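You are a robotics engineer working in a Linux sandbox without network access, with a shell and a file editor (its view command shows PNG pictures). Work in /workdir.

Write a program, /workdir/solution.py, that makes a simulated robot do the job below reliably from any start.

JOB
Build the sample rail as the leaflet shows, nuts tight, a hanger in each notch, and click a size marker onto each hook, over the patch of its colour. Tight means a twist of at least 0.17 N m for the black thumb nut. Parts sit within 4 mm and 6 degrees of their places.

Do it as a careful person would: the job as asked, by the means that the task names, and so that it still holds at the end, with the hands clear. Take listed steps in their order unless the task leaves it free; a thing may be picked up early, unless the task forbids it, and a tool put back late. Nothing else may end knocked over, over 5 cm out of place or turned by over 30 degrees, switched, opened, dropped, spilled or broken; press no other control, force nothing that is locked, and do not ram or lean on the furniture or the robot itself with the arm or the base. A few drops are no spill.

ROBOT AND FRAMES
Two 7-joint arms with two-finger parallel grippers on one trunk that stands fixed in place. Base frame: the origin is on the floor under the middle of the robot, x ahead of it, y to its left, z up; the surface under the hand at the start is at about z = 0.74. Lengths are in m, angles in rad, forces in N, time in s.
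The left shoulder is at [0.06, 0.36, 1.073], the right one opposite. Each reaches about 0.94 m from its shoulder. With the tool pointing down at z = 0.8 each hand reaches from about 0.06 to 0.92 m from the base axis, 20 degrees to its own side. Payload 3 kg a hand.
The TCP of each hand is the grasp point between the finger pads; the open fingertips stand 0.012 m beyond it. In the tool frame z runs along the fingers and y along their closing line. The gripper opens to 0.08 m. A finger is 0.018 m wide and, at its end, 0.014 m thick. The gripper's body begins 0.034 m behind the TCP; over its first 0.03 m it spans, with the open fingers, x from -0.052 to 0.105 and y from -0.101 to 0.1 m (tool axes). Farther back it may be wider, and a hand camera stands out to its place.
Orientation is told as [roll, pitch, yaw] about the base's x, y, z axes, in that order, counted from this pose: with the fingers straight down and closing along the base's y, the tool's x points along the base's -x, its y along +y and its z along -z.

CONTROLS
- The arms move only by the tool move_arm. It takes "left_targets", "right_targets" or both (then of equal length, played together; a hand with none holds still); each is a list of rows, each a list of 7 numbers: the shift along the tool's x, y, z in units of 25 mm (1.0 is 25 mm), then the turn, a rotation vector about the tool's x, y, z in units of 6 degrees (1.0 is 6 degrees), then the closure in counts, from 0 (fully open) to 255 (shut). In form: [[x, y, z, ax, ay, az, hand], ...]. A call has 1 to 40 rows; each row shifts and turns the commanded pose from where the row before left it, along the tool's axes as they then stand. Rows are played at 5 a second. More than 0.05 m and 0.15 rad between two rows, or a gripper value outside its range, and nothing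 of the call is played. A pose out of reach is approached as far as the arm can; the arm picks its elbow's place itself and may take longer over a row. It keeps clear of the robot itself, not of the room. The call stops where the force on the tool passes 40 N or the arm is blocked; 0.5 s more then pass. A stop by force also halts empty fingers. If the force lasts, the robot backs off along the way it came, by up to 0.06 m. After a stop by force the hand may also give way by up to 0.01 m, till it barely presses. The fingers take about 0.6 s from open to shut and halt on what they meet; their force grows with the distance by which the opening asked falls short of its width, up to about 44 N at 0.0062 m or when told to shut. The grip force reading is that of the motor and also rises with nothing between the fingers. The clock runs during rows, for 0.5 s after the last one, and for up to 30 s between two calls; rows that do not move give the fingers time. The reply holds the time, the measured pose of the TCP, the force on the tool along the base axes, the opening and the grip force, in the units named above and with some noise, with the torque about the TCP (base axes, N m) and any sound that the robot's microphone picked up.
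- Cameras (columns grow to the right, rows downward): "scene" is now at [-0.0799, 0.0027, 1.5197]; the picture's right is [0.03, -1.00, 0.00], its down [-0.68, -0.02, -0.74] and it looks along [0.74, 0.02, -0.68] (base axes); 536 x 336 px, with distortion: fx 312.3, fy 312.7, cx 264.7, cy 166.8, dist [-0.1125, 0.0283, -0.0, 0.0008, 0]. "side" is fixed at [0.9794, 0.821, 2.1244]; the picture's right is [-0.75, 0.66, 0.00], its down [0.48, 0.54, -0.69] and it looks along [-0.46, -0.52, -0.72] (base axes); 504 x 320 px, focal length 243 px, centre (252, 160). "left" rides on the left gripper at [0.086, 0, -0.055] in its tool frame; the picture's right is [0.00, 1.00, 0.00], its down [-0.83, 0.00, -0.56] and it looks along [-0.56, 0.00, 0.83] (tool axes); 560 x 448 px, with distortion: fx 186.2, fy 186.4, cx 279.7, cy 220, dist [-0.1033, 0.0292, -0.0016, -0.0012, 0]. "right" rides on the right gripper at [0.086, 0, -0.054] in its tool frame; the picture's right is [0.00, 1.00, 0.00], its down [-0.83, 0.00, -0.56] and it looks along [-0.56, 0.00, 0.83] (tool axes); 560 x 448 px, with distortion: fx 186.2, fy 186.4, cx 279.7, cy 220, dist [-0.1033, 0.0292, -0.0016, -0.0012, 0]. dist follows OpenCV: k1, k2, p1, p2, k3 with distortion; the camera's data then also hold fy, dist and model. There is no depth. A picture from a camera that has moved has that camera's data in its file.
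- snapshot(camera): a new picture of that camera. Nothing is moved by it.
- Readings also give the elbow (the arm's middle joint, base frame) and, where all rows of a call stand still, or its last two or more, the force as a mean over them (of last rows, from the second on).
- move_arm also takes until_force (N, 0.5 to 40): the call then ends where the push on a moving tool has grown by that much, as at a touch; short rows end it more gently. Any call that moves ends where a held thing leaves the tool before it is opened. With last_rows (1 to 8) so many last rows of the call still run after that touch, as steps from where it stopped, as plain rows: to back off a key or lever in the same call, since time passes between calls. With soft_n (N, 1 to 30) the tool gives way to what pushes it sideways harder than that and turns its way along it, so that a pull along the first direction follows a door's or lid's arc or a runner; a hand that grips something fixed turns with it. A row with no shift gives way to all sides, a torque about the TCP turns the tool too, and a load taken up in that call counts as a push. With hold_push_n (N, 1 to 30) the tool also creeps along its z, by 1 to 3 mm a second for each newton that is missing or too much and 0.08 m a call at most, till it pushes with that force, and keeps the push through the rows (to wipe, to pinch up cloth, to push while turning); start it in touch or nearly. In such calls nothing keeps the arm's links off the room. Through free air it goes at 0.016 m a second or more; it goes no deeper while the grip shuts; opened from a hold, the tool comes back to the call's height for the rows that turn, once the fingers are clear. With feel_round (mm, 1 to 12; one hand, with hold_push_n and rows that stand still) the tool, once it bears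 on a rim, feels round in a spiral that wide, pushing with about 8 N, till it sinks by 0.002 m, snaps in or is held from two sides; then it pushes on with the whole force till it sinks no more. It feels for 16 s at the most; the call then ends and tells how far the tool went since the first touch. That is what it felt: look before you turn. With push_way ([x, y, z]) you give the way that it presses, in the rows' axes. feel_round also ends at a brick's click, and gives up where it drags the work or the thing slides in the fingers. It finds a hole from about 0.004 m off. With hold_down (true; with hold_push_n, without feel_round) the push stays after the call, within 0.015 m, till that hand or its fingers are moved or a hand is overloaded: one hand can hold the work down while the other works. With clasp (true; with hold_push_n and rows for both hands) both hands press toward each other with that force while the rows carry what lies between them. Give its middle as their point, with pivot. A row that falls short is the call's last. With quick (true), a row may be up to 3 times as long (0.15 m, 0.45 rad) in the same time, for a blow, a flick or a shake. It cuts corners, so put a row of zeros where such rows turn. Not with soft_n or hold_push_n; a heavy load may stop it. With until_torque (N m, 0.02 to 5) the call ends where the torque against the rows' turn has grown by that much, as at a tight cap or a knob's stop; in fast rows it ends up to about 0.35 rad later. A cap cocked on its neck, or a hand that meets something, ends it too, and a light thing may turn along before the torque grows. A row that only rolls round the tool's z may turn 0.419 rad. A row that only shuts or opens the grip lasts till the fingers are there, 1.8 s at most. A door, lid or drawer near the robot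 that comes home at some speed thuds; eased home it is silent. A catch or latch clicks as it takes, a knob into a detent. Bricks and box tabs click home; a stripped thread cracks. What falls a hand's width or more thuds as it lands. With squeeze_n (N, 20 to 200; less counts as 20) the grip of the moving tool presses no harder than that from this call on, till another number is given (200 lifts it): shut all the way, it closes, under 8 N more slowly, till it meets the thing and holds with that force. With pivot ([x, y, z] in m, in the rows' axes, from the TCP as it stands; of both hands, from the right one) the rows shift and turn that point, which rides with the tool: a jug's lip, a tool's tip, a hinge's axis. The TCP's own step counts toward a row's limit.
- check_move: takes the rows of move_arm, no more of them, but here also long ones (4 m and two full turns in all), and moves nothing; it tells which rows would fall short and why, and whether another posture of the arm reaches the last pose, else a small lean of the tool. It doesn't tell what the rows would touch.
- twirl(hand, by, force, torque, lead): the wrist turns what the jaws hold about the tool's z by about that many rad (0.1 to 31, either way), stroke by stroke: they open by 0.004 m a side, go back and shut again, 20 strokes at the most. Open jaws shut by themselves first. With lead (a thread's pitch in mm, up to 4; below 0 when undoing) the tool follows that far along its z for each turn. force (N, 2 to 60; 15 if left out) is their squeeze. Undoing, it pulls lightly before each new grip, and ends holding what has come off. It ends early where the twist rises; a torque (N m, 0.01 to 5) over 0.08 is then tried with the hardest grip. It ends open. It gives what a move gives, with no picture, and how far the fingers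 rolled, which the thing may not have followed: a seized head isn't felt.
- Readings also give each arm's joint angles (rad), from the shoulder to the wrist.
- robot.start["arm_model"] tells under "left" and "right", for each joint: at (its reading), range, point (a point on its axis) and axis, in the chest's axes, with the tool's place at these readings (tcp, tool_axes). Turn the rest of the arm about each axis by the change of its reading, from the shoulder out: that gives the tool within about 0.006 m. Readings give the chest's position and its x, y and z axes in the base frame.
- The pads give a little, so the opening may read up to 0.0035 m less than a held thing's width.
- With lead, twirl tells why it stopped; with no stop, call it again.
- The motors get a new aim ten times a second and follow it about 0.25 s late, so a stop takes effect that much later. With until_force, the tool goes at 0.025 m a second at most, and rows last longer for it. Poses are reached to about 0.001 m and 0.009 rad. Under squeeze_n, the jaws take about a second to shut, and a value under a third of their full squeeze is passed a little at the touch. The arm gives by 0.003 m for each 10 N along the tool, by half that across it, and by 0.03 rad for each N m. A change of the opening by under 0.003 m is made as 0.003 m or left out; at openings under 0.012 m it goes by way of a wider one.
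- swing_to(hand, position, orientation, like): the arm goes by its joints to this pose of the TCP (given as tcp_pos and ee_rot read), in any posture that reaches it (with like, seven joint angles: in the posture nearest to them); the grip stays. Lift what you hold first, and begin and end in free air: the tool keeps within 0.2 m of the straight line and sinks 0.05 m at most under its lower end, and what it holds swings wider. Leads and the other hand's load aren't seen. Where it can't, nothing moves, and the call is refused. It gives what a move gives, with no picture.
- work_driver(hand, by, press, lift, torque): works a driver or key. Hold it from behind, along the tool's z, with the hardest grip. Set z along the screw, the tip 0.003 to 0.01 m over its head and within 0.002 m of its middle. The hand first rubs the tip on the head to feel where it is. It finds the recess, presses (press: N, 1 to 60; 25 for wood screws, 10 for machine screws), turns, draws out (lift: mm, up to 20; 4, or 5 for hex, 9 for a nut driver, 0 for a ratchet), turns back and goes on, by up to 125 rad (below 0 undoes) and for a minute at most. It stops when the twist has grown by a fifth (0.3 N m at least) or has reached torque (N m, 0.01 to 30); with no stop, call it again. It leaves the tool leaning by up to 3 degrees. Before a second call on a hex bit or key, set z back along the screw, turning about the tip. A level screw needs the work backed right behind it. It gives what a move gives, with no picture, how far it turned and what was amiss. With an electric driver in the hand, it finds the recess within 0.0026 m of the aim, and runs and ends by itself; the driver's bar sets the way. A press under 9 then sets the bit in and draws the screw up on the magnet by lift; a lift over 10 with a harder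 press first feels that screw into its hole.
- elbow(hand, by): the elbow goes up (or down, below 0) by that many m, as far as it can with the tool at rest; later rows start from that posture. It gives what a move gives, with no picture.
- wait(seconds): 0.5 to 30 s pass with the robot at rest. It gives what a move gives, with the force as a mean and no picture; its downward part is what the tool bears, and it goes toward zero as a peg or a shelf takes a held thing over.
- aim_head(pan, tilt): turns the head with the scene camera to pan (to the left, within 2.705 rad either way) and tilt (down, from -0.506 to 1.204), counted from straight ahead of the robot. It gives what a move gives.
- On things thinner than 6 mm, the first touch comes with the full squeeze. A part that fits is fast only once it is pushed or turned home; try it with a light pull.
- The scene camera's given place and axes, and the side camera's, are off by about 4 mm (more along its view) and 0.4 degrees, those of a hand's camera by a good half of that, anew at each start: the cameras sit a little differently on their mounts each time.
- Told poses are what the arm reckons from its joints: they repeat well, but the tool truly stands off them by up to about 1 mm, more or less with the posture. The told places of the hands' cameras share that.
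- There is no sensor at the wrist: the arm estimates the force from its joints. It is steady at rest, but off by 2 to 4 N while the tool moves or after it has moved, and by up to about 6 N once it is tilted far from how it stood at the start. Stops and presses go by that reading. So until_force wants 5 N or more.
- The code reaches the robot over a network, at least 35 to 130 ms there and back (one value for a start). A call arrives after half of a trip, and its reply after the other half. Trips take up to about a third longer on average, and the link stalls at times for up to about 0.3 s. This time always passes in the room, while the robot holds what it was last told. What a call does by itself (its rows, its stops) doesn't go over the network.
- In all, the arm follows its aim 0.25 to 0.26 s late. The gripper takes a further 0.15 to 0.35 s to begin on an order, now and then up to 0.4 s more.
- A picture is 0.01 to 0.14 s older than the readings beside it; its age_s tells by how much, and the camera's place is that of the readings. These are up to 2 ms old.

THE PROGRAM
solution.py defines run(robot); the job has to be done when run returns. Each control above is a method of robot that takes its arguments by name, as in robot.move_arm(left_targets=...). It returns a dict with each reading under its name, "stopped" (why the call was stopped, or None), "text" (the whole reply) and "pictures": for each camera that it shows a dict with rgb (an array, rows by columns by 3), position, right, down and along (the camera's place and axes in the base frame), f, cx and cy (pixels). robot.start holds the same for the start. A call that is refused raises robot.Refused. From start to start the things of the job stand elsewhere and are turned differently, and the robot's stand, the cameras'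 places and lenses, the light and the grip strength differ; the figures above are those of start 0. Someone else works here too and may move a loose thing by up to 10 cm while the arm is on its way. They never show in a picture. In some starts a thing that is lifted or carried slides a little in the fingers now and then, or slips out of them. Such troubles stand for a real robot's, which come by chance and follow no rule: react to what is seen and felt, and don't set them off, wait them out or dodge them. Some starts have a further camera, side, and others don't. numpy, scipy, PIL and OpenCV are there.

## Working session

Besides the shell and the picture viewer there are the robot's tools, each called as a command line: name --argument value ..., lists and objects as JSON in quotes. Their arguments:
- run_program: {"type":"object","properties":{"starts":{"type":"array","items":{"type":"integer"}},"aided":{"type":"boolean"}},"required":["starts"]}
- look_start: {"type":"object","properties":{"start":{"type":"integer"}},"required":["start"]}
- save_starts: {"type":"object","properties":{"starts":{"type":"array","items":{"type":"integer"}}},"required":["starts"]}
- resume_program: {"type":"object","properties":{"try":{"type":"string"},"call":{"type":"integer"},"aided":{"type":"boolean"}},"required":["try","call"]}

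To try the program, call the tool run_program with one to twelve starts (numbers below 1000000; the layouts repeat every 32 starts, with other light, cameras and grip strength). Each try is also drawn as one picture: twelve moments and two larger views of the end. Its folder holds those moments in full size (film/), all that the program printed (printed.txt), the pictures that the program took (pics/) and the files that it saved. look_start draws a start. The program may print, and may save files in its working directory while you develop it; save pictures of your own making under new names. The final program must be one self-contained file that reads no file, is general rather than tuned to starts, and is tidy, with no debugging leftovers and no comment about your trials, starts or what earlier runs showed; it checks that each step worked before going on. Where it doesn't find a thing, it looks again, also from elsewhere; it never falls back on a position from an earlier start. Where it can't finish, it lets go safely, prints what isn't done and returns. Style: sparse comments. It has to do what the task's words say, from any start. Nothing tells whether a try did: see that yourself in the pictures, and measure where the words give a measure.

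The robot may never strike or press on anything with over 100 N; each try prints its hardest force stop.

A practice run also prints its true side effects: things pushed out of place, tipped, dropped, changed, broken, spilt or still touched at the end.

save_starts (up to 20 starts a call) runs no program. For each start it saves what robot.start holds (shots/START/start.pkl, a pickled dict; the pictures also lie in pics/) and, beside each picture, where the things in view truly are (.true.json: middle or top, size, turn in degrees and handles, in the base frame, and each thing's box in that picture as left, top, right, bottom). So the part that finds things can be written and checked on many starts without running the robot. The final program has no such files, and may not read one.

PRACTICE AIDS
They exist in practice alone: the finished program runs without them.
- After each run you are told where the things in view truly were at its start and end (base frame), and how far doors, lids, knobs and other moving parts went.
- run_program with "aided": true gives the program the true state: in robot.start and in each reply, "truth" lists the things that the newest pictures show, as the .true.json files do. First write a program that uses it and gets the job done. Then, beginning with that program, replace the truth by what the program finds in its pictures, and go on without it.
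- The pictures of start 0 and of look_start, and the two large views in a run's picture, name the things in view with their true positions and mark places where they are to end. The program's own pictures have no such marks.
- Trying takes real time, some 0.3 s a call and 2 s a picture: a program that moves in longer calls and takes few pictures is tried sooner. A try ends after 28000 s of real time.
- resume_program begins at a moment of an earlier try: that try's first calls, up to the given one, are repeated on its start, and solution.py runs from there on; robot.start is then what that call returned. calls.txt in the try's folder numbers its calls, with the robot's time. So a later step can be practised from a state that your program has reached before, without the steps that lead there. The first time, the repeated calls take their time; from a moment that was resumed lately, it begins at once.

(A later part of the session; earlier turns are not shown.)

```bash
cd /workdir && cat src/30_arms.py
```

```text
# ---------------------------------------------------------------- arms

STRETCHED, WRIST_ROLL, BENT_BACK = 0.5, 2.3, -0.35


class Chain:
    """An arm's joints, for telling which tool poses it reaches and where its links then lie."""

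    def __init__(self, model, chest):
        self.zero = np.array(model['at'])
        self.low, self.high = np.array(model['range']).T
        self.low[3:6], self.high[4] = (STRETCHED, -WRIST_ROLL, BENT_BACK), WRIST_ROLL
        self.points = apply(chest, model['point'])
        self.axes = unit(model['axis']) @ chest[:3, :3].T
        self.tool = chest @ frame(model['tcp'], np.array(model['tool_axes']).T)
        self.shoulder = self.points[0]

    def forward(self, angles):
        """Tool poses, joint points and joint axes for rows of joint angles."""
        poses = np.tile(np.eye(4), (len(angles), 1, 1))
        points, axes = np.zeros((2, len(angles), 7, 3))
        for k, (point, axis) in enumerate(zip(self.points, self.axes)):
            points[:, k], axes[:, k] = poses[:, :3, :3] @ point + poses[:, :3, 3], poses[:, :3, :3] @ axis
            joint = np.tile(np.eye(4), (len(angles), 1, 1))
            joint[:, :3, :3] = Rotation.from_rotvec(np.outer(angles[:, k] - self.zero[k], axis)).as_matrix()
            joint[:, :3, 3] = point - joint[:, :3, :3] @ point
            poses = poses @ joint
        return poses @ self.tool, points, axes

    def solve(self, goals):
        """For each goal: the least room (rad) left to a joint, the angles, the forearm's pose."""
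        goals = np.reshape(goals, (-1, 4, 4))
        angles = np.tile(np.r_[0, 0.5, 0, 1.5, 0, 1.1, 0], (len(goals), 1))
        angles[:, 0] = np.arctan2(*(goals[:, 1::-1, 3] - self.shoulder[1::-1]).T) * self.axes[0, 2]
        for k in range(24):
            poses, points, axes = self.forward(angles)
            twist = Rotation.from_matrix(goals[:, :3, :3] @ poses[:, :3, :3].transpose(0, 2, 1)).as_rotvec()
            if k == 0:
                angles[:, 6] += (twist * axes[:, 6]).sum(1)
                continue
            miss = np.c_[goals[:, :3, 3] - poses[:, :3, 3], 0.3 * twist]
            rates = np.concatenate([np.cross(axes, poses[:, None, :3, 3] - points), 0.3 * axes], 2)
            drift = -0.3 * (k < 16) * angles * [0, 0, 1, 0, 0.2, 0, 0]
            rest = miss - (drift[:, None] @ rates)[:, 0]
            pull = np.linalg.solve(rates.transpose(0, 2, 1) @ rates + 2e-4 * np.eye(6), rest[:, :, None])
            change = drift + (rates @ pull)[:, :, 0]
            angles += change / np.maximum(np.abs(change).max(1, keepdims=True) / 0.4, 1)
            angles[:, 3] = np.maximum(angles[:, 3], STRETCHED)
        middle = (self.low + self.high) / 2
        angles = middle + wrap(angles - middle)
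        room = np.minimum(angles - self.low, self.high - angles).min(1) - 50 * np.linalg.norm(miss, axis=1)
        return room, angles, self.forearms(angles)

    def forearms(self, angles):
        """Poses at the wrist, with y toward the side that it bulges to and z toward the elbow."""
        _, points, axes = self.forward(angles)
        inward = axes[:, 5] * -np.sign(self.shoulder[1] * self.axes[5, 1])
        back = axes[:, 4] * np.sign(self.axes[4] @ (self.points[3] - self.points[4]))
        return [frame(p, np.c_[np.cross(y, z), y, z]) for p, y, z in zip(points[:, 5], inward, back)]


class Arm:
    """One arm with its gripper and camera.

    `aim` is the pose that it was last told, `hold` the pose of the held thing in the tool's frame.
    """

    def __init__(self, body, side):
        self.body, self.side = body, side
        start = body.robot.start
        self.chain = Chain(start['arm_model'][side], frame(start['chest position'], np.array(start['chest axes']).T))
        self.aim, self.closure, self.grip, self.hold = self.pose, 0, None, None
        picture = start['pictures'][side]
        self.lens = inv(self.pose) @ View(picture).told
        self.mount = camera_mount([picture], self.lens)

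    def reading(self, name):
        return np.array(self.body.readings[f'{self.side}_{name}'], float)

    @property
    def pose(self):
        return frame(self.reading('tcp_pos'), Rotation.from_euler('xyz', self.reading('ee_rot')).as_matrix() @ TOOL_DOWN)

    @property
    def gap(self):
        return float(self.reading('finger_gap'))

    @property
    def held(self):
        return self.grip and self.grip.thing

    @property
    def other(self):
        return next(arm for arm in self.body.arms if arm is not self)

    @property
    def outward(self):
        return np.sign(self.chain.shoulder[1])

    def pieces(self, pose):
        return gripper(pose, self.gap) + ([(self.held.shape, pose @ self.hold)] if self.held else [])

    def range_to(self, point):
        return np.linalg.norm((point - self.chain.shoulder)[:2])

    def look(self):
        view = View(self.body.snapshot(self.side), self.mount)
        view.tool = view.told @ inv(self.lens)
        view.blocks = gripper(view.tool, self.gap)[:-1]
        return view

    def lean_and_spin(self, pose):
        """A pose's tilt from upright and its turn about the tool, counted within the wrist's travel."""
        lean = aligning(-Z, pose[:3, 2])
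        middle = heading(pose[:3, 3] - self.chain.shoulder) - self.outward * 45 * DEG
        return rotvec(lean), middle + wrap(heading(lean.T @ -pose[:3, 0]) - middle)

    def way(self, start, goal, step, swing):
        (lean, spin), (end_lean, end_spin) = self.lean_and_spin(start), self.lean_and_spin(goal)
        angle = np.linalg.norm(end_lean - lean) + abs(end_spin - spin)
        count = max(1, int(np.ceil(max(distance(start, goal) / step, angle / swing))))
        return [frame(start[:3, 3] + t * (goal[:3, 3] - start[:3, 3]),
                      rot(lean + t * (end_lean - lean)) @ rot(Z * (spin + t * (end_spin - spin))) @ TOOL_DOWN)
                for t in np.arange(1, count + 1) / count]

    def play(self, poses, **options):
        """Sends the tool through these poses, one a row. Returns why it was stopped, if it was."""
        steps = [inv(a) @ b for a, b in zip([self.aim, *poses], poses)]
        rows = [[*map(float, s[:3, 3] / 0.025), *map(float, rotvec(s) / (6 * DEG)), self.closure] for s in steps]
        self.aim = poses[-1]
        for k in range(0, len(rows), 40):
            reply = self.body.call('move_arm', **{f'{self.side}_targets': rows[k:k + 40]}, **options)
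            if reply['stopped'] or 'out of reach' in reply['text']:
                self.aim = self.pose
                return reply['stopped'] or 'out of reach'
        return None

    def move(self, *goals, step=48 * MM, swing=0.145, rest=0, **options):
        poses = []
        for start, goal in zip([self.aim, *goals], goals):
            poses += poses[-1:] + self.way(start, goal, step, swing)
        return self.play(poses + poses[-1:] * rest, **options)

    def settle(self, goal, within=0.4 * MM):
        """Takes out what is left between the tool and a goal in free air."""
        for _ in range(3):
            self.aim = self.pose
            if distance(self.aim, goal) < within and np.linalg.norm(rotvec(inv(self.aim) @ goal)) < 0.008:
                return
            self.move(goal, step=10 * MM)
        self.aim = self.pose

    def open(self, gap=0.08, **options):
        self.closure = round(255 * float(np.clip(1 - gap / 0.08, 0, 1)))
        return self.play([self.aim] * 2, **options)


class Body:
    """The robot with its latest readings."""

    def __init__(self, robot):
        self.robot, self.readings = robot, dict(robot.start)
        self.arms = [Arm(self, 'left'), Arm(self, 'right')]
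        self.heard = ''

    def call(self, name, **arguments):
        try:
            reply = getattr(self.robot, name)(**arguments)
        except self.robot.Refused as refusal:
            raise Trouble(f'{name} was refused: {refusal}') from refusal
        self.readings.update(reply)
        self.heard += ''.join(line for line in reply['text'].splitlines() if line.startswith('heard'))
        return reply

    def snapshot(self, camera):
        return self.call('snapshot', camera=camera)['pictures'][camera]

    def nearer_arm(self, point):
        return min(self.arms, key=lambda arm: arm.range_to(point))
```

```bash
cd /workdir && cat src/40_scene.py src/60_foot.py
```

```text
# ---------------------------------------------------------------- the scene

LEVELS = (RIB_TOP, 0.0, BOARD_TOP)
LYING = turn(Y, 90 * DEG)
ON_SIDE = turn(X, 90 * DEG)
FIT_NEEDED = 0.42
PARTS = dict(post=2, rail=1, nut=2, hanger=6, **dict.fromkeys(COLOURS, 1))


class Thing:
    def __init__(self, name, shape, pose, built=False):
        self.name, self.shape, self.pose, self.built = name, shape, pose, built
        self.certainty, self.home = 1.0, pose

    @property
    def centre(self):
        return apply(self.pose, self.shape.middle)

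    @property
    def stands(self):
        return self.pose[2, 2] > 0.95 and self.centre[2] < TABLE + 0.08

    def away(self, points):
        """How far points lie outside the rectangle that the thing covers."""
        return (np.abs(apply(inv(self.pose), points) - self.shape.middle) - self.shape.half)[..., :2].max(-1)


def bounds(pieces):
    corners = [apply(pose, shape.corners) for shape, pose in pieces]
    return np.reshape([(c.min(0), c.max(0)) for c in corners], (-1, 2, 3))


def clearance(pieces, others, enough=25 * MM):
    """How far these (shape, pose) pieces keep from the others and from the table."""
    own, theirs = bounds(pieces), bounds(others)
    least = min(enough, own[:, 0, 2].min() - TABLE)
    apart = np.maximum(own[:, None, 0] - theirs[:, 1], theirs[:, 0] - own[:, None, 1]).max(2)
    for i, j in np.argwhere(apart < least):
        (shape, pose), (other, place) = pieces[i], others[j]
        between = inv(place) @ pose
        least = min(other.least_gap(apply(between, shape.points), least),
                    shape.least_gap(apply(inv(between), other.points), least))
    return least


class Scene:
    """What is known to be on the table."""

    def __init__(self):
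        self.things, self.front, self.patches = [], None, None
        self.grid = Grid((0.45, -0.72), (1.1, 0.72), 3 * MM)

    def loose(self, name):
        return [t for t in self.things if t.name == name and not t.built]

    def lacks(self, name):
        return PARTS[name] - sum(t.name == name for t in self.things)

    def the(self, name):
        for thing in self.things:
            if thing.name == name:
                return thing
        raise Trouble(f'the {name} is not to be seen')

    @property
    def surface(self):
        """The cells between the table's front edge and the things at its back."""
        cells = self.grid.at(TABLE)
        behind = (cells[..., 0] > self.the('leaflet').pose[0, 3] - 20 * MM) & (cells[..., 1] > self.the('leaflet').pose[1, 3] - 0.22)
        return (cells[..., 0] > self.front + 8 * MM) & ~behind

    @property
    def slots(self):
        return [self.the('rack').pose @ shift(0, k * HANGER_PITCH, BOARD_TOP + HANGER_DROP) for k in np.arange(6) - 2.5]

    def others(self, *skip):
        return [(t.shape, t.pose) for t in self.things if t not in skip]

    def support(self, points):
        """The height above the table of what lies under each point."""
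        return np.max([level * (self.the(name).away(points) < 0)
                       for name, level in (('board', BOARD_TOP), ('rack', BOARD_TOP), ('foot', PLATE_TOP))], axis=0)

    def note(self, name, shape, pose, score, needed=FIT_NEEDED):
        """Adds a thing if its fit is good and its place is not taken."""
        if score > needed and clearance([(shape, shift(z=6 * MM) @ pose)], self.others()) > -4.5 * MM:
            self.things.append(Thing(name, shape, pose))
            return True
        return False

    def update(self, views, overview):
        """Finds all things anew but those that are built, which stay with the foot."""
        known = {t.name: t.pose for t in self.things}
        built, self.things = [t for t in self.things if t.built], []
        self.find_fixtures(views, overview, known)
        moved = self.the('foot').pose @ inv(known.get('foot', np.eye(4)))
        for thing in built:
            thing.pose = moved @ thing.pose
        self.things += built
        self.find_hangers(views)
        for _ in range(self.lacks('post')):
            self.find_bar('post', POST, [LYING], views)
        if self.lacks('rail'):
            self.find_bar('rail', RAIL, [np.eye(4), ON_SIDE, ON_SIDE @ ON_SIDE], views)
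        for colour in COLOURS:
            if self.lacks(colour):
                self.find_marker(colour, views)
        self.find_nuts(views)

    def find_fixtures(self, views, overview, known):
        on_table, grid = shift(z=TABLE), self.grid

        def find(name, shape, starts, shifts=(4, 4, 0), turns=(0, 0, 1.5), seen=views):
            pose, score = best_fit(shape, starts + ([known[name]] if name in known else []), seen, shifts, turns)
            if name in known:
                moved = np.abs(apply(pose, shape.corners) - apply(known[name], shape.corners)).max()
                if score < 0.3 or not 5 * MM < moved < 0.2:
                    pose, score = known[name], 1.0
            self.note(name, shape, pose, score, 0.3)

        find('foot', FOOT, search_edges(FOOT, on_table, views, grid, range(0, 360, 2), 3))
        foot = self.the('foot').pose
        behind = Grid((foot[0, 3] + 0.06, -0.5), (1.3, 0.5), grid.cell)
        find('leaflet', LEAFLET, search_edges(LEAFLET, on_table @ turn(Y, 29 * DEG), [overview, *views], behind,
                                              range(-20, 21, 2), 6, level=TABLE), (4, 25, 0), (0, 1, 1.5), [overview, *views])
        self.things.append(Thing('clutter', CLUTTER, frame(self.the('leaflet').pose[:3, 3])))
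        find('board', BOARD, search_edges(BOARD, on_table, views, grid, range(-44, 45, 2), 3, self.others()))
        wood = grid.merge(views, TABLE + BOARD_TOP, tint_field('wood'))
        wood *= self.the('board').away(grid.at(TABLE)) > 10 * MM
        find('rack', RACK, [on_table @ pose for pose in search_patch(ndimage.grey_closing(wood, 10), grid, RACK.half[:2],
                                                                   20 * MM, range(-44, 45, 2), 3)], (5, 5, 0), (0, 0, 2))
        if self.front is None:
            self.find_front(views)
        if self.patches is None:
            places = apply(foot, PATCHES)
            votes = [[sum(v.read(v.mask(c), v.pixels(p[None, None]))[0, 0] for v in views) for c in COLOURS] for p in places]
            self.patches = [COLOURS[k] for k in linear_sum_assignment(votes, maximize=True)[1]]

    def find_front(self, views):
        """The table's front edge. It lies before whatever stands on the table."""
        self.front = min(apply(t.pose, t.shape.corners)[:, 0].min() for t in self.things if t.name != 'foot')
        grid = Grid((self.front - 0.2, -0.72), (self.front - 6 * MM, 0.72), self.grid.cell)
        edge, score = best_fit(EDGE, search_edges(EDGE, shift(z=TABLE), views, grid, [0], 3), views, (3, 0, 0), (0, 0, 0.5))
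        if score > FIT_NEEDED:
            self.front = apply(edge, EDGE.points)[:, 0].max()

    def find_hangers(self, views):
        found = [fit_hanger(slot, views) for slot in self.slots]
        for pose, score in sorted(found, key=lambda f: -f[1])[:self.lacks('hanger')]:
            if score > 0.3:
                self.things.append(Thing('hanger', HANGER, pose))

    def find_bar(self, name, shape, attitudes, views):
        cells = self.grid.at(TABLE)
        on_board = self.the('board').away(cells) < 5 * MM
        on_table = self.surface & (np.min([self.the(n).away(cells) for n in ('board', 'rack', 'foot')], axis=0) > 10 * MM)
        found = []
        for level, attitude in itertools.product(LEVELS, attitudes):
            starts = search_edges(shape, resting(shape, attitude, level), views, self.grid, range(0, 180, 2), 4,
                                  self.others(), within=on_board if level else on_table)
            starts = [s for s in starts if clearance([(shape, shift(z=6 * MM) @ s)], self.others()) > 0][:3]
            if shape is POST:
                starts += [turned_about(apply(s, Z * POST_LENGTH / 2), rot(Z * np.pi), s) for s in starts]
            found.append(best_fit(shape, starts, views, (4, 4, 1), (0.5, 0.5, 1.5), self.others()))
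            if found[-1][1] > 0.55 and self.note(name, shape, *found[-1]):
                return
        any(self.note(name, shape, *f) for f in sorted(found, key=lambda f: -f[1]))

    def blots(self, views, measure, count, within=1):
        """The places on the table or on what lies flat on it where a measure is high over a small spot."""
        field = self.grid.merge(views, TABLE + self.support(self.grid.at(TABLE)) + 9 * MM, measure, self.others())
        field -= ndimage.grey_opening(field, 15)
        places = [spot[:3, 3] for spot in search_patch(field * self.surface * within, self.grid, (9 * MM, 9 * MM), 15 * MM, [0], count)]
        return [place + Z * (TABLE + self.support(place) + 8 * MM) for place in places]

    def find_marker(self, colour, views):
        patch = apply(self.the('foot').pose, PATCHES[self.patches.index(colour)])
        for place in self.blots(views, tint_field(colour), 3, np.linalg.norm(self.grid.xy - patch[:2], axis=2) > 0.02):
            if self.note(colour, MARKER, *fit_marker(colour, place, nearest(views, place, self.others()))[:2], 0.25):
                return

    def find_nuts(self, views):
        found = [fit_nut(place, nearest(views, place, self.others()), self.others()) for place in self.blots(views, dark_field, 6)]
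        for pose, score in sorted(found, key=lambda f: -f[1]):
            if self.lacks('nut'):
                self.note('nut', NUT, pose, score)

    def refit(self, thing, views):
        """Measures a thing anew near its known pose. Returns how well it matches."""
        others = self.others(thing)
        if thing.name in COLOURS and not thing.built:
            pose, score, thing.certainty = fit_marker(thing.name, thing.centre, views, others)
        elif thing.name == 'nut' and not thing.built:
            pose, score = fit_nut(thing.centre, views, others)
        else:
            return self.refine(thing, views, 2)
        if score > 0.3:
            thing.pose = pose
            return self.refine(thing, views)
        return score

    def refine(self, thing, views, slack=1.0):
        """Corrects a thing's pose within the freedom that its seat leaves it. Returns how well it matches."""
        start, axes, shifts, turns = thing.pose, None, (1.5, 1.5, 1), (1, 1, 1)
        if thing.name == 'foot':
            shifts, turns = (2, 2, 0), (0, 0, 1)
        elif thing.name == 'hanger' and thing.built:
            axes, shifts, turns = start, (1, 1, 0.7), (1, 1, 2)
        elif thing.name == 'hanger' and thing.stands:
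            axes, shifts, turns = start @ shift(z=-HANGER_DROP), (1.5, 0.7, 0.2), (2.5, 0, 0.5)
        elif thing.name == 'post' and thing.built:
            axes, shifts, turns = start, (0.7, 0.7, 0.5), (0.5, 0.5, 1.5)
        elif thing.name == 'rail' and thing.built:
            axes, shifts, turns = start, (1, 1, 0.5), (0, 0, 0.3)
        elif thing.shape in (NUT, MARKER):
            turns = (3, 3, 3 * (thing.shape is MARKER))
        level = None if thing.built or axes is not None else self.levelled(thing)
        if level is not None:
            start, shifts, turns = level, (*shifts[:2], 0), (0, 0, turns[2])
        pose, score = fit(thing.shape, start, views, np.multiply(shifts, slack), np.multiply(turns, slack), axes,
                          self.others(thing), tries=60)
        if score > 0.3:
            thing.pose = pose
        return score

    def upright_place(self, thing):
        """Where a thing that lay wrongly can be put down the right way up."""
        if thing.shape is HANGER:
            return max(self.slots, key=lambda slot: clearance([(HANGER, shift(z=0.03) @ slot)], self.others(thing), 0.04))
        level = bounds([(thing.shape, thing.home)])[0, 0, 2] - TABLE
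        return flat(*apply(thing.home, thing.shape.middle)[:2], 0, heading(thing.home[:3, 0])) @ resting(thing.shape, np.eye(4), level)

    def levelled(self, thing):
        """The pose in which a thing lies flat on its support, if it nearly does."""
        axes = np.r_[thing.pose[:3, :3].T, -thing.pose[:3, :3].T]
        up = axes[axes[:, 2].argmax()]
        pose = turned_about(thing.centre, aligning(up, Z), thing.pose)
        under = bounds([(thing.shape, pose)])[0, 0, 2] - TABLE
        level = self.support(thing.centre) * (thing.name != 'foot')
        if thing.shape in (POST, RAIL) and level and under > (level + RIB_TOP) / 2:
            level = RIB_TOP
        if angle_between(up, Z) * thing.shape.radius < 2.2 * MM + 0.02 * thing.shape.radius and -6 * MM < under - level < 3 * MM:
            return shift(z=level - under) @ pose
        return None


# ---------------------------------------------------------------- walking the foot into reach

HEEL = FOOT.half[0]
SWEEPS = [(end, way * 6 * MM * drive, way * 3.5 * DEG * (not drive)) for end in (-1, 1) for drive in (0, 1) for way in (-1, 1)]


def walked(place, spin, end, drive, angle):
    """The foot's middle and direction (complex numbers) once one end has pushed it or swung it about the other."""
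    turned = spin * np.exp(1j * angle)
    return place + drive * spin + end * HEEL * (turned - spin), turned


class Floorplan:
    """Where the foot may go, and how well each place suits the building."""

    def __init__(self, scene, arms):
        self.front, self.grid = scene.front, Grid((0.3, -0.8), (1.3, 0.8), 3 * MM)
        self.left, self.right = (arm.chain.shoulder[:2] @ [1, 1j] for arm in arms)
        points = np.concatenate([apply(pose, shape.points) for shape, pose in scene.others(scene.the('foot'))])
        self.low_room, self.high_room = (self.room(points[chosen]) for chosen in (points[:, 2] < 0.795, points[:, 2] > 0.795))
        palms = [apply(t.pose, np.outer(np.linspace(-0.1, 0.1, 30), Y)) for t in scene.loose('hanger') + scene.loose('rail')]
        self.pick_room = self.room(np.concatenate(palms or [np.zeros((1, 3))]))
        rim = FOOT.points[FOOT.points[:, 2] < 1 * MM][:, :2] @ [1, 1j]
        self.rim = np.r_[rim[::8], FOOT.corners[FOOT.corners[:, 2] == 0][:, :2] @ [1, 1j]]

    def cells(self, places):
        return tuple(np.clip(((part - low) / self.grid.cell + 0.5).astype(int), 0, size - 1)
                     for part, low, size in zip((places.real, places.imag), self.grid.low, self.grid.shape))

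    def room(self, points):
        free = np.ones(self.grid.shape, bool)
        free[self.cells(points[:, :2] @ [1, 1j])] = False
        return np.float32(ndimage.distance_transform_edt(free) * self.grid.cell)

    def margin(self, place, spin):
        return np.min([self.low_room[self.cells(place + spin * point)] for point in self.rim], axis=0)

    def flaws(self, place, spin):
        """The foot is to stand across the table, with every notch in reach of both arms and room to thread hangers;
        best with the patches at the back, so that this room lies over the table."""
        leftward = spin * np.sign(spin.imag)
        near, far = place + leftward * NOTCHES[-1], place - leftward * NOTCHES[-1]
        sockets = [place + end * leftward * SOCKET_X for end in (1, -1)]
        stretch = [np.abs(near - self.right) - 0.025, np.abs(far - 0.035j * spin - self.left), np.abs(sockets[0] - self.right) - 0.045]
        crowding = [2 * (self.front + HEEL * np.abs(spin.real) + FOOT.half[1] * np.abs(spin.imag) - place.real),
                    *(0.06 - self.pick_room[self.cells(socket)] for socket in sockets),
                    *(0.05 - self.high_room[self.cells(near - 1j * spin * d)] for d in (-0.12, 0.1, 0.17, 0.24)),
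                    0.4 * (self.front + 0.13 - place.real)]
        return ((np.maximum(np.subtract(stretch, 0.77), 0) / (25 * MM)) ** 2).sum(0) \
            + ((np.maximum(crowding, 0) / (12 * MM)) ** 2).sum(0) + (np.angle(leftward / 1j) / (12 * DEG)) ** 2 \
            + 14 * (spin.imag < 0)

    def allowed(self, place, spin, end):
        """How far along each row of poses a hand can take the foot by this end."""
        socket, heel = place + end * SOCKET_X * spin, place - end * HEEL * spin
        margin = self.margin(place, spin)
        free = ((np.minimum(np.abs(socket - self.left), np.abs(socket - self.right)) < 0.81)
                & (margin >= np.minimum(margin[:, :1], 9 * MM)) & (self.high_room[self.cells(socket)] > 0.06)
                & (place.real > self.front + 0.05) & (heel.real - FOOT.half[1] * np.abs(spin.imag) > self.front + 8 * MM))
        palms = [np.min([self.high_room[self.cells(socket + way * spin * d)] for d in (-0.085, -0.045, 0.045, 0.085)], axis=0) > 0.035
                 for way in (1, 1j)]
        return np.any([np.cumprod(free & palm, axis=1) for palm in palms], axis=0)

    def plan(self, pose):
        """The moves (end, drive, angle) to the place that is best for its number of moves, and that place's flaws."""
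        place, spin = np.array([pose[:2, 3] @ [1, 1j]]), np.array([pose[:2, 0] @ [1, 1j]])
        paths, seen, counts = [[]], np.zeros(0, complex), np.arange(27)
        best = (self.flaws(place, spin)[0], [])
        for depth in range(1, 17):
            if depth >= best[0] + len(best[1]) or not paths:
                break
            found = []
            for k, (end, drive, angle) in enumerate(SWEEPS):
                p, s = walked(place[:, None], spin[:, None], end, drive * counts, angle * counts)
                parent, count = np.nonzero(self.allowed(p, s, end))
                found.append((p[parent, count], s[parent, count], parent, count, np.full(len(count), k)))
            p, s, parent, count, sweep = (np.concatenate(part) for part in zip(*found))
            flaws = self.flaws(p, s)
            order = np.argsort(flaws)
            keys = (np.round(p / (10 * MM)) + 1000 * np.round(np.angle(s) / (5 * DEG)))[order]
            first = np.sort(np.unique(keys, return_index=True)[1])
            first = first[~np.isin(keys[first], seen) | (first == 0)][:2500]
            seen, kept = np.r_[seen, keys[first]], order[first]
            place, spin = p[kept], s[kept]
            paths = [paths[parent[i]] + [np.multiply(SWEEPS[sweep[i]], (1, count[i], count[i]))] for i in kept]
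            if paths and flaws[kept[0]] + depth < best[0] + len(best[1]):
                best = (flaws[kept[0]], paths[0])
        return best[1], best[0]


def foot_way(pose, end, drive, angle):
    """The foot's poses along a move."""
    shares = np.linspace(0, 1, 2 + int(abs(drive) / (15 * MM) + abs(angle) / (3 * DEG)))
    return [pose @ shift(x=share * drive - end * HEEL) @ turn(Z, share * angle) @ shift(x=end * HEEL) for share in shares]
```

```bash
cd /workdir && cat src/50_handling.py
```

```text
# ---------------------------------------------------------------- handling

PARK = (0.45, 0.5, 1.08)
SURVEYS = (((0.68, 0.38, 1.03), (0.66, 0.12, 1.02), (0.66, -0.08, 1.0), (0.69, -0.36, 1.0)),
           ((0.62, 0.28, 1.06), (0.56, 0.05, 1.0), (0.56, -0.2, 0.99), (0.76, -0.28, 0.99), (0.66, -0.48, 0.99)))
PECKS = np.array([(0, 0), (2, 0), (-2, 0), (0, 2), (0, -2), (3.5, 0), (-3.5, 0), (2, 2), (-2, -2), (2, -2), (-2, 2)]) * MM
HOVER = 45 * MM
TOUCH = 10


class Grip:
    """A way to take a thing: the pads shut along `axis` on `point`, with the fingertips `depth` past it.

    The hand comes from above, or from the thing's own direction `up`, and is tilted about the axis.
    """

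    def __init__(self, thing, point, axis, width, depth, tilt, cost=0.0, up=None):
        self.thing, self.point, self.axis, self.width, self.depth = thing, point, axis, width, depth
        self.tilt, self.cost, self.up = tilt * DEG, cost, up
        self.opening = max(width + 9 * MM, 20 * MM)

    @property
    def pose(self):
        across = self.thing.pose[:3, :3] @ self.axis
        if self.up is None:
            axes = rot(Z * (heading(across) - 90 * DEG)) @ rot(X * np.clip(across[2], -10 * DEG, 10 * DEG))
        else:
            axes = self.thing.pose[:3, :3] @ np.c_[np.cross(self.axis, self.up), self.axis, self.up]
        rise = 12 * MM * np.cos(self.tilt) + 10 * MM * abs(np.sin(self.tilt)) - self.depth
        return frame(apply(self.thing.pose, self.point) + axes[:, 2] * rise, axes @ rot(Y * self.tilt) @ TOOL_DOWN)

    def hold(self, tool):
        """The thing's pose in the tool's frame once the pads have shut on it."""
        hold = inv(tool) @ self.thing.pose
        point = apply(hold, self.point)
        return shift(y=-point[1]) @ turned_about(point, aligning(hold[:3, :3] @ self.axis, Y), hold)


class Worker:
    """Moves, looks, takes and sets down. `failed` lists the tool poses that led to trouble in this step."""

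    def __init__(self, robot):
        self.body, self.scene = Body(robot), Scene()
        self.failed, self.bound_for = [], np.eye(4)

    def obstacles(self, arm, *skip):
        pieces, other = self.scene.others(arm.held, *skip), arm.other
        if other.held:
            pieces += gripper(other.pose, other.gap) + [(FOREARM, *other.chain.forearms(other.reading('joint angles')[None]))]
        return pieces

    def awkwardness(self, arm, poses):
        """A cost for each tool pose, endless where the joints or the forearm have no room."""
        costs, obstacles = [], self.obstacles(arm)
        for pose, room, angles, forearm in zip(poses, *arm.chain.solve(poses)):
            free = clearance([(FOREARM, forearm)], obstacles, 40 * MM) if room > 0.04 else 0
            twist = wrap(arm.lean_and_spin(pose)[1] - heading(pose[:3, 3] - arm.chain.shoulder))
            failures = sum(distance(pose, f) < 0.08 and np.linalg.norm(rotvec(inv(pose) @ f)) < 0.4 for f in self.failed)
            costs.append(max(0.0, 1 - room / 0.35) ** 2 + 0.15 * twist ** 2 + (2 - free / (20 * MM)) ** 2 + 2 * failures
                         if free > 12 * MM else np.inf)
        return np.array(costs)

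    def raised(self, arm, pose, height):
        """A pose lifted to a height, and drawn toward the shoulder as far as the reach demands."""
        if pose[2, 3] >= height:
            return pose
        inward = unit((arm.chain.shoulder - pose[:3, 3]) * (1, 1, 0))
        poses = [frame(inward * d + Z * (height - pose[2, 3])) @ pose for d in np.arange(0, 0.15, 0.015)]
        return poses[np.argmax(arm.chain.solve(poses)[0] > 0.04)]

    def route(self, arm, goal):
        """The lowest way up, across and down on which the arm and its load keep clear."""
        obstacles = self.obstacles(arm)

        def room(pose, forearm):
            return clearance(arm.pieces(pose) + [(FOREARM, forearm)], obstacles)

        def clear(start, end, needed):
            poses = arm.way(start, end, 15 * MM, 0.1)
            reach, angles, forearms = arm.chain.solve(poses)
            return reach.min() > min(reaches.min(), 0) - 0.3 and np.abs(np.diff(angles, axis=0)).max(initial=0) < 1.5 \
                and all(room(*at) > needed for at in zip(poses, forearms))

        reaches, _, ends = arm.chain.solve([arm.aim, goal])
        for margin, back in ((15 * MM, 0), (7 * MM, 0), (7 * MM, 0.06)):
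            leaving, arriving = (min(room(*at), margin) - 2 * MM for at in zip((arm.aim, goal), ends))
            first, last = arm.aim @ shift(z=-back), goal @ shift(z=-back)
            for height in np.r_[0, np.arange(min(first[2, 3], last[2, 3]) + 0.03, 1.25, 0.03)]:
                way = [arm.aim, first, self.raised(arm, first, height), self.raised(arm, last, height), last, goal]
                needs = (leaving, leaving, 15 * MM if height else max(min(leaving, arriving), 8 * MM), arriving, arriving)
                legs = [leg for leg in zip(way, way[1:], needs) if not np.allclose(*leg[:2])]
                if all(clear(*leg) for leg in sorted(legs, key=lambda leg: -leg[2])):
                    return [end for _, end, _ in legs] or [goal]
        raise Trouble(f'there is no clear way for the {arm.side} arm')

    def park(self, arm):
        place = np.multiply(PARK, (1, arm.outward, 1))
        if np.linalg.norm(arm.aim[:3, 3] - place) > 0.02:
            try:
                way = self.route(arm, tool_pose(place))
            except Trouble:
                back = arm.aim @ shift(z=-30 * MM)
                way = [back, self.raised(arm, back, 1.1), tool_pose(place)]
            arm.move(*way)
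        wound_up = abs(arm.reading('joint angles')[2]) > 0.35
        if arm.pose[2, 3] > 1 and (wound_up or np.linalg.norm(arm.pose[:3, 3] - place) > 0.02):
            self.body.call('swing_to', hand=arm.side, position=list(place), orientation=[0, 0, 0], like=list(arm.chain.zero))
            arm.aim = arm.pose

    def move(self, arm, *goals, **options):
        stopped = arm.move(*goals, **options)
        if stopped and (stopped != 'out of reach' or distance(arm.pose, goals[-1]) > 10 * MM):
            raise Trouble(f'the {arm.side} arm was stopped: {stopped}')

    def travel(self, arm, goal, rest=2):
        if not arm.other.held:
            self.park(arm.other)
        self.bound_for = goal
        self.move(arm, *self.route(arm, goal), rest=rest)
        sag = arm.chain.forward(arm.chain.solve([goal])[1])[1][0, 3, 2] - arm.reading('elbow')[2]
        if sag > 15 * MM and not arm.held:
            self.body.call('elbow', hand=arm.side, by=float(sag))
            arm.move(arm.pose, rest=1)
        arm.aim = arm.pose

    def survey(self):
        """Finds everything on the table; looks again from elsewhere while a part is missing."""
        views = []
        for places in SURVEYS:
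            for place in places:
                arm = self.body.nearer_arm(place)
                self.travel(arm, tool_pose(place))
                views.append(arm.look())
            self.park(arm)
            try:
                self.scene.update(views, View(self.body.snapshot('scene')))
            except Trouble:
                if places is SURVEYS[-1]:
                    raise
                continue
            if not any(map(self.scene.lacks, PARTS)):
                return

    def look_at(self, arm, point, turned, back=55 * MM):
        """A view of a point, with the camera swung by `turned` degrees off the line from the shoulder."""
        ahead = heading(point - arm.chain.shoulder)
        options = list(itertools.product((0, -20, 20, -40, 40), (0, 15, 30), (0, 35, 70, 120, 170)))
        poses = [frame(point, rot(Z * ahead) @ rot(Y * -lean * DEG)) @ tool_pose(Z * (back + more * MM), (turned + swing) * DEG)
                 for swing, lean, more in options]
        costs = self.awkwardness(arm, poses) + np.abs(options) @ (0.04, 0.02, 0.02)
        for k in np.argsort(costs):
            if costs[k] < np.inf and clearance(arm.pieces(poses[k]), self.obstacles(arm)) > 15 * MM:
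                self.travel(arm, poses[k])
                return arm.look()
        raise Trouble('a place is out of sight')

    def inspect(self, arm, thing, point=None, back=55 * MM):
        """Measures a thing from two sides, and the loose things next to it. Returns the views."""
        point = thing.centre if point is None else point
        if arm.gap < 0.05:
            arm.open()
        views = [self.look_at(arm, point, turned, back) for turned in (35, -35)]
        score = self.scene.refit(thing, views)
        if score > 0.3 and thing.certainty < 0.3:
            turned = wrap(heading(thing.pose[:3, 2]) - heading(point - arm.chain.shoulder), np.pi) / DEG
            views.append(self.look_at(arm, thing.centre, turned, 40 * MM))
            score = self.scene.refit(thing, views)
        if score < 0.33:
            raise Missing(thing)
        for other in self.scene.things:
            if other.shape in (NUT, MARKER) and not other.built and 0 < np.linalg.norm(other.centre - thing.centre) < 0.06:
                self.scene.refit(other, views)
        return views

    @staticmethod
    def tightness(tools, opening, obstacles):
        """A cost for how near the gripper comes to things at these poses, endless where it touches."""
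        room = min(clearance(gripper(tool, opening), obstacles, 8 * MM) for tool in tools)
        return ((8 * MM - room) / (4 * MM)) ** 2 if room > -0.5 * MM else np.inf

    def choose(self, arm, grips, goals, also=()):
        """The least cost of a grip with one of the thing's `goals` for it, and the two. The poses `also` come on top."""
        def backed(tools):
            return [tool @ shift(z=-back) for tool in tools for back in (0, 0.012, 0.026, HOVER)]

        def strain(tools):
            return self.awkwardness(arm, [t @ shift(z=-back) for t in tools for back in (0, HOVER)]).reshape(-1, 2).max(1)

        best = (np.inf, None, None)
        costs = strain([g.pose for g in grips]) + [g.cost for g in grips] if grips else []
        for k in np.argsort(costs):
            grip, cost = grips[k], costs[k]
            if cost >= best[0]:
                break
            obstacles, tool_at = self.obstacles(arm, grip.thing), inv(grip.hold(grip.pose))
            tools = [grip.pose, *(pose @ tool_at for pose in also)]
            cost += self.tightness(backed(tools), grip.opening, obstacles) + (strain(tools[1:]).max() if also else 0)
            options = [(extra, goal) for extra, goal in goals(grip) if cost + extra < best[0]] if cost < best[0] else []
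            if not options:
                continue
            tools = [goal @ tool_at for _, goal in options]
            totals = cost + strain(tools) + [extra for extra, _ in options]
            for j in np.argsort(totals):
                if totals[j] < best[0]:
                    total = totals[j] + self.tightness(backed([tools[j]]), grip.opening, obstacles)
                    best = min(best, (total, grip, options[j][1]), key=lambda b: b[0])
        return best

    def grasp(self, arm, grip, views=()):
        """Looks once more from just above, then shuts the fingers on the thing."""
        thing = grip.thing
        arm.open(grip.opening)
        self.travel(arm, grip.pose @ shift(z=-HOVER))
        view = arm.look()
        self.scene.refine(thing, [*views, view], 1 if views else 2)
        if fit(thing.shape, thing.pose, [view], 0.5, 0.2, others=self.obstacles(arm, thing), tries=4)[1] < 0.3:
            raise Missing(thing)
        self.move(arm, grip.pose @ shift(z=-0.7 * HOVER), step=15 * MM)
        if arm.move(grip.pose, step=5 * MM, until_force=TOUCH):
            if distance(arm.pose, grip.pose) > 3 * MM:
                raise Trouble(f'something is in the way to the {thing.name}')
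            arm.move(arm.pose @ shift(z=-1 * MM))
        tool = arm.pose
        arm.open(0, squeeze_n=200)
        if not -3.5 * MM < arm.gap - grip.width < 2.5 * MM:
            arm.open(grip.opening)
            raise Trouble(f'the {thing.name} is not between the pads')
        arm.grip, arm.hold = grip, grip.hold(tool)

    def take(self, arm, grip, views=()):
        self.grasp(arm, grip, views)
        grip.thing.home = grip.thing.pose
        self.move(arm, self.raised(arm, arm.aim, arm.aim[2, 3] + 25 * MM), step=12 * MM)

    def pick(self, thing, grips, goals, views=(), also=(), aids=()):
        """Takes a thing in a grip that suits one of its goals. Returns the arm and that goal.

        If it lies wrongly for that, the other hand first lifts it in one of the `aids` and holds it out.
        """
        nearer = self.body.nearer_arm(thing.centre)
        for arm in (nearer, nearer.other):
            _, grip, goal = self.choose(arm, grips, goals, also)
            if grip:
                self.take(arm, grip, views)
                return arm, goal
        helper = self.hold_out(thing, aids, grips, goals, views, also)
        arm = helper.other
        _, grip, goal = self.choose(arm, grips, goals, also)
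        if not grip:
            raise Trouble(f'the {arm.side} hand cannot take the {thing.name} over')
        self.grasp(arm, grip)
        self.release(helper, 70 * MM)
        thing.home = self.scene.upright_place(thing)
        self.park(helper)
        return arm, goal

    def hold_out(self, thing, aids, grips, goals, views, also):
        """Lifts a thing in one of the aids and holds it where the other hand can take it. Returns the arm."""
        lying, plans = thing.pose, []
        aids = [aid for aid in aids if any(clearance(gripper(shift(z=1) @ aid.pose, aid.opening),
                                                     gripper(shift(z=1) @ g.pose, g.opening)) > 15 * MM for g in grips)]
        for helper in self.body.arms:
            if not aids or self.awkwardness(helper, [aid.pose for aid in aids]).min() == np.inf:
                continue
            offers = []
            for y, z, roll, yaw in itertools.product((-0.15, 0, 0.15), (1.02, 1.1), (45, 90), (0, 180)):
                thing.pose = shift(0.62, y, z) @ turn(X, helper.outward * roll * DEG) @ turn(Z, yaw * DEG)
                if clearance([(thing.shape, thing.pose)], self.scene.others(thing)) > 20 * MM:
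                    offers.append((self.choose(helper.other, grips, goals, also)[0] + 5 * (z - 1), thing.pose))
            thing.pose = lying
            plans.append((*self.choose(helper, aids, lambda aid: [
                offer for offer in offers if (offer[1] @ inv(aid.hold(aid.pose)))[1, 2] * helper.outward < 0.1]), helper))
        _, aid, offer, helper = min(plans, key=lambda plan: plan[0], default=[None] * 4)
        if not aid:
            self.bound_for = frame(thing.centre)
            raise Trouble(f'no grip on the {thing.name} will do')
        self.take(helper, aid, views)
        self.travel(helper, offer @ inv(helper.hold))
        self.check_hold(helper)
        thing.pose = helper.pose @ helper.hold
        return helper

    def check_hold(self, arm):
        """Notices if the held thing has slid in the fingers. Returns the view."""
        thing = arm.held
        if arm.gap < max(arm.grip.width - 6 * MM, 1 * MM):
            raise Trouble(f'the {thing.name} slipped out')
        view = arm.look()
        known = view.tool @ arm.hold
        shifts = 1 + 1.7 * np.abs(view.tool[2, :3])
        pose, score = fit(thing.shape, known, [view], shifts * (1, 0.2, 1), (0.2, 2 + 2 * (thing.shape.radius < 0.03), 0.2), view.tool)
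        GAIN[:] = score, fit(thing.shape, known, [view], 0.3, 0.1, view.tool, tries=4)[1]  #dev
        if score > max(fit(thing.shape, known, [view], 0.3, 0.1, view.tool, tries=4)[1] + 0.1, 0.3):
            arm.hold = inv(view.tool) @ pose
        view.blocks.append((thing.shape, view.tool @ arm.hold))
        return view

    def bring(self, arm, pose):
        """Takes the held thing exactly to a pose near by."""
        self.move(arm, pose @ inv(arm.hold), step=15 * MM)
        arm.settle(pose @ inv(arm.hold))

    def insert(self, arm, goal, entry):
        """Lowers the held thing into a seat that it meets `entry` above its goal; where it bears on the rim,
        tries the places around. Returns the goal as found."""
        def left():
            return (arm.pose @ arm.hold)[2, 3] - goal[2, 3]

        across = unit(arm.aim[:3, 1] * (1, 1, 0))
        for peck in PECKS:
            aimed = frame(peck @ [np.cross(across, Z), across]) @ goal
            self.bring(arm, shift(z=entry + 4 * MM) @ aimed)
            stopped = arm.move(shift(z=-left() - 3 * MM) @ arm.aim, step=min(entry / 4, 4 * MM), until_force=8)
            arm.aim = arm.pose
            if 'left the tool' in str(stopped):
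                break
            if left() < min(0.62 * entry, 8 * MM):
                return aimed
            self.move(arm, shift(z=entry + 6 * MM - left()) @ arm.aim, step=10 * MM, rest=1)
            self.check_hold(arm)
        raise Trouble(f'the {arm.held.name} does not go into its seat')

    def release(self, arm, back=HOVER):
        arm.held.pose = arm.pose @ arm.hold
        opening, arm.grip = arm.grip.opening, None
        arm.open(opening)
        arm.move(arm.aim @ shift(z=-back), step=20 * MM)

    def set_down(self, arm, goal):
        self.travel(arm, shift(z=30 * MM) @ goal @ inv(arm.hold))
        self.check_hold(arm)
        self.bring(arm, shift(z=15 * MM) @ goal)
        if arm.move(goal @ inv(arm.hold), step=3 * MM, until_force=7):
            arm.move(shift(z=1 * MM) @ arm.pose)
        self.release(arm)

    def put_back(self, arm):
        """Returns the held thing to where it lay; if that has failed once, lowers it onto what is below."""
        home, arm.held.home = arm.held.home, None
        if home is None:
            arm.move(shift(z=TABLE - arm.aim[2, 3]) @ arm.aim, step=5 * MM, until_force=7)
            self.release(arm)
        else:
            goals = [turned_about(apply(home, arm.held.shape.middle), rot(Z * yaw), home) for yaw in (0, np.pi)]
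            self.set_down(arm, goals[np.argmin(self.awkwardness(arm, [goal @ inv(arm.hold) for goal in goals]) + (0, 2))])

    def recover(self):
        """Leaves both hands empty and clear."""
        for arm in self.body.arms:
            arm.aim = arm.pose
            if arm.held and (arm.gap < 1 * MM or arm.held.name == 'foot'):
                self.release(arm, 20 * MM)
        for arm in sorted(self.body.arms, key=lambda arm: bool(arm.held)):
            if arm.held:
                self.put_back(arm)
            self.park(arm)
            arm.open()
GAIN = [0, 0]  #dev
```

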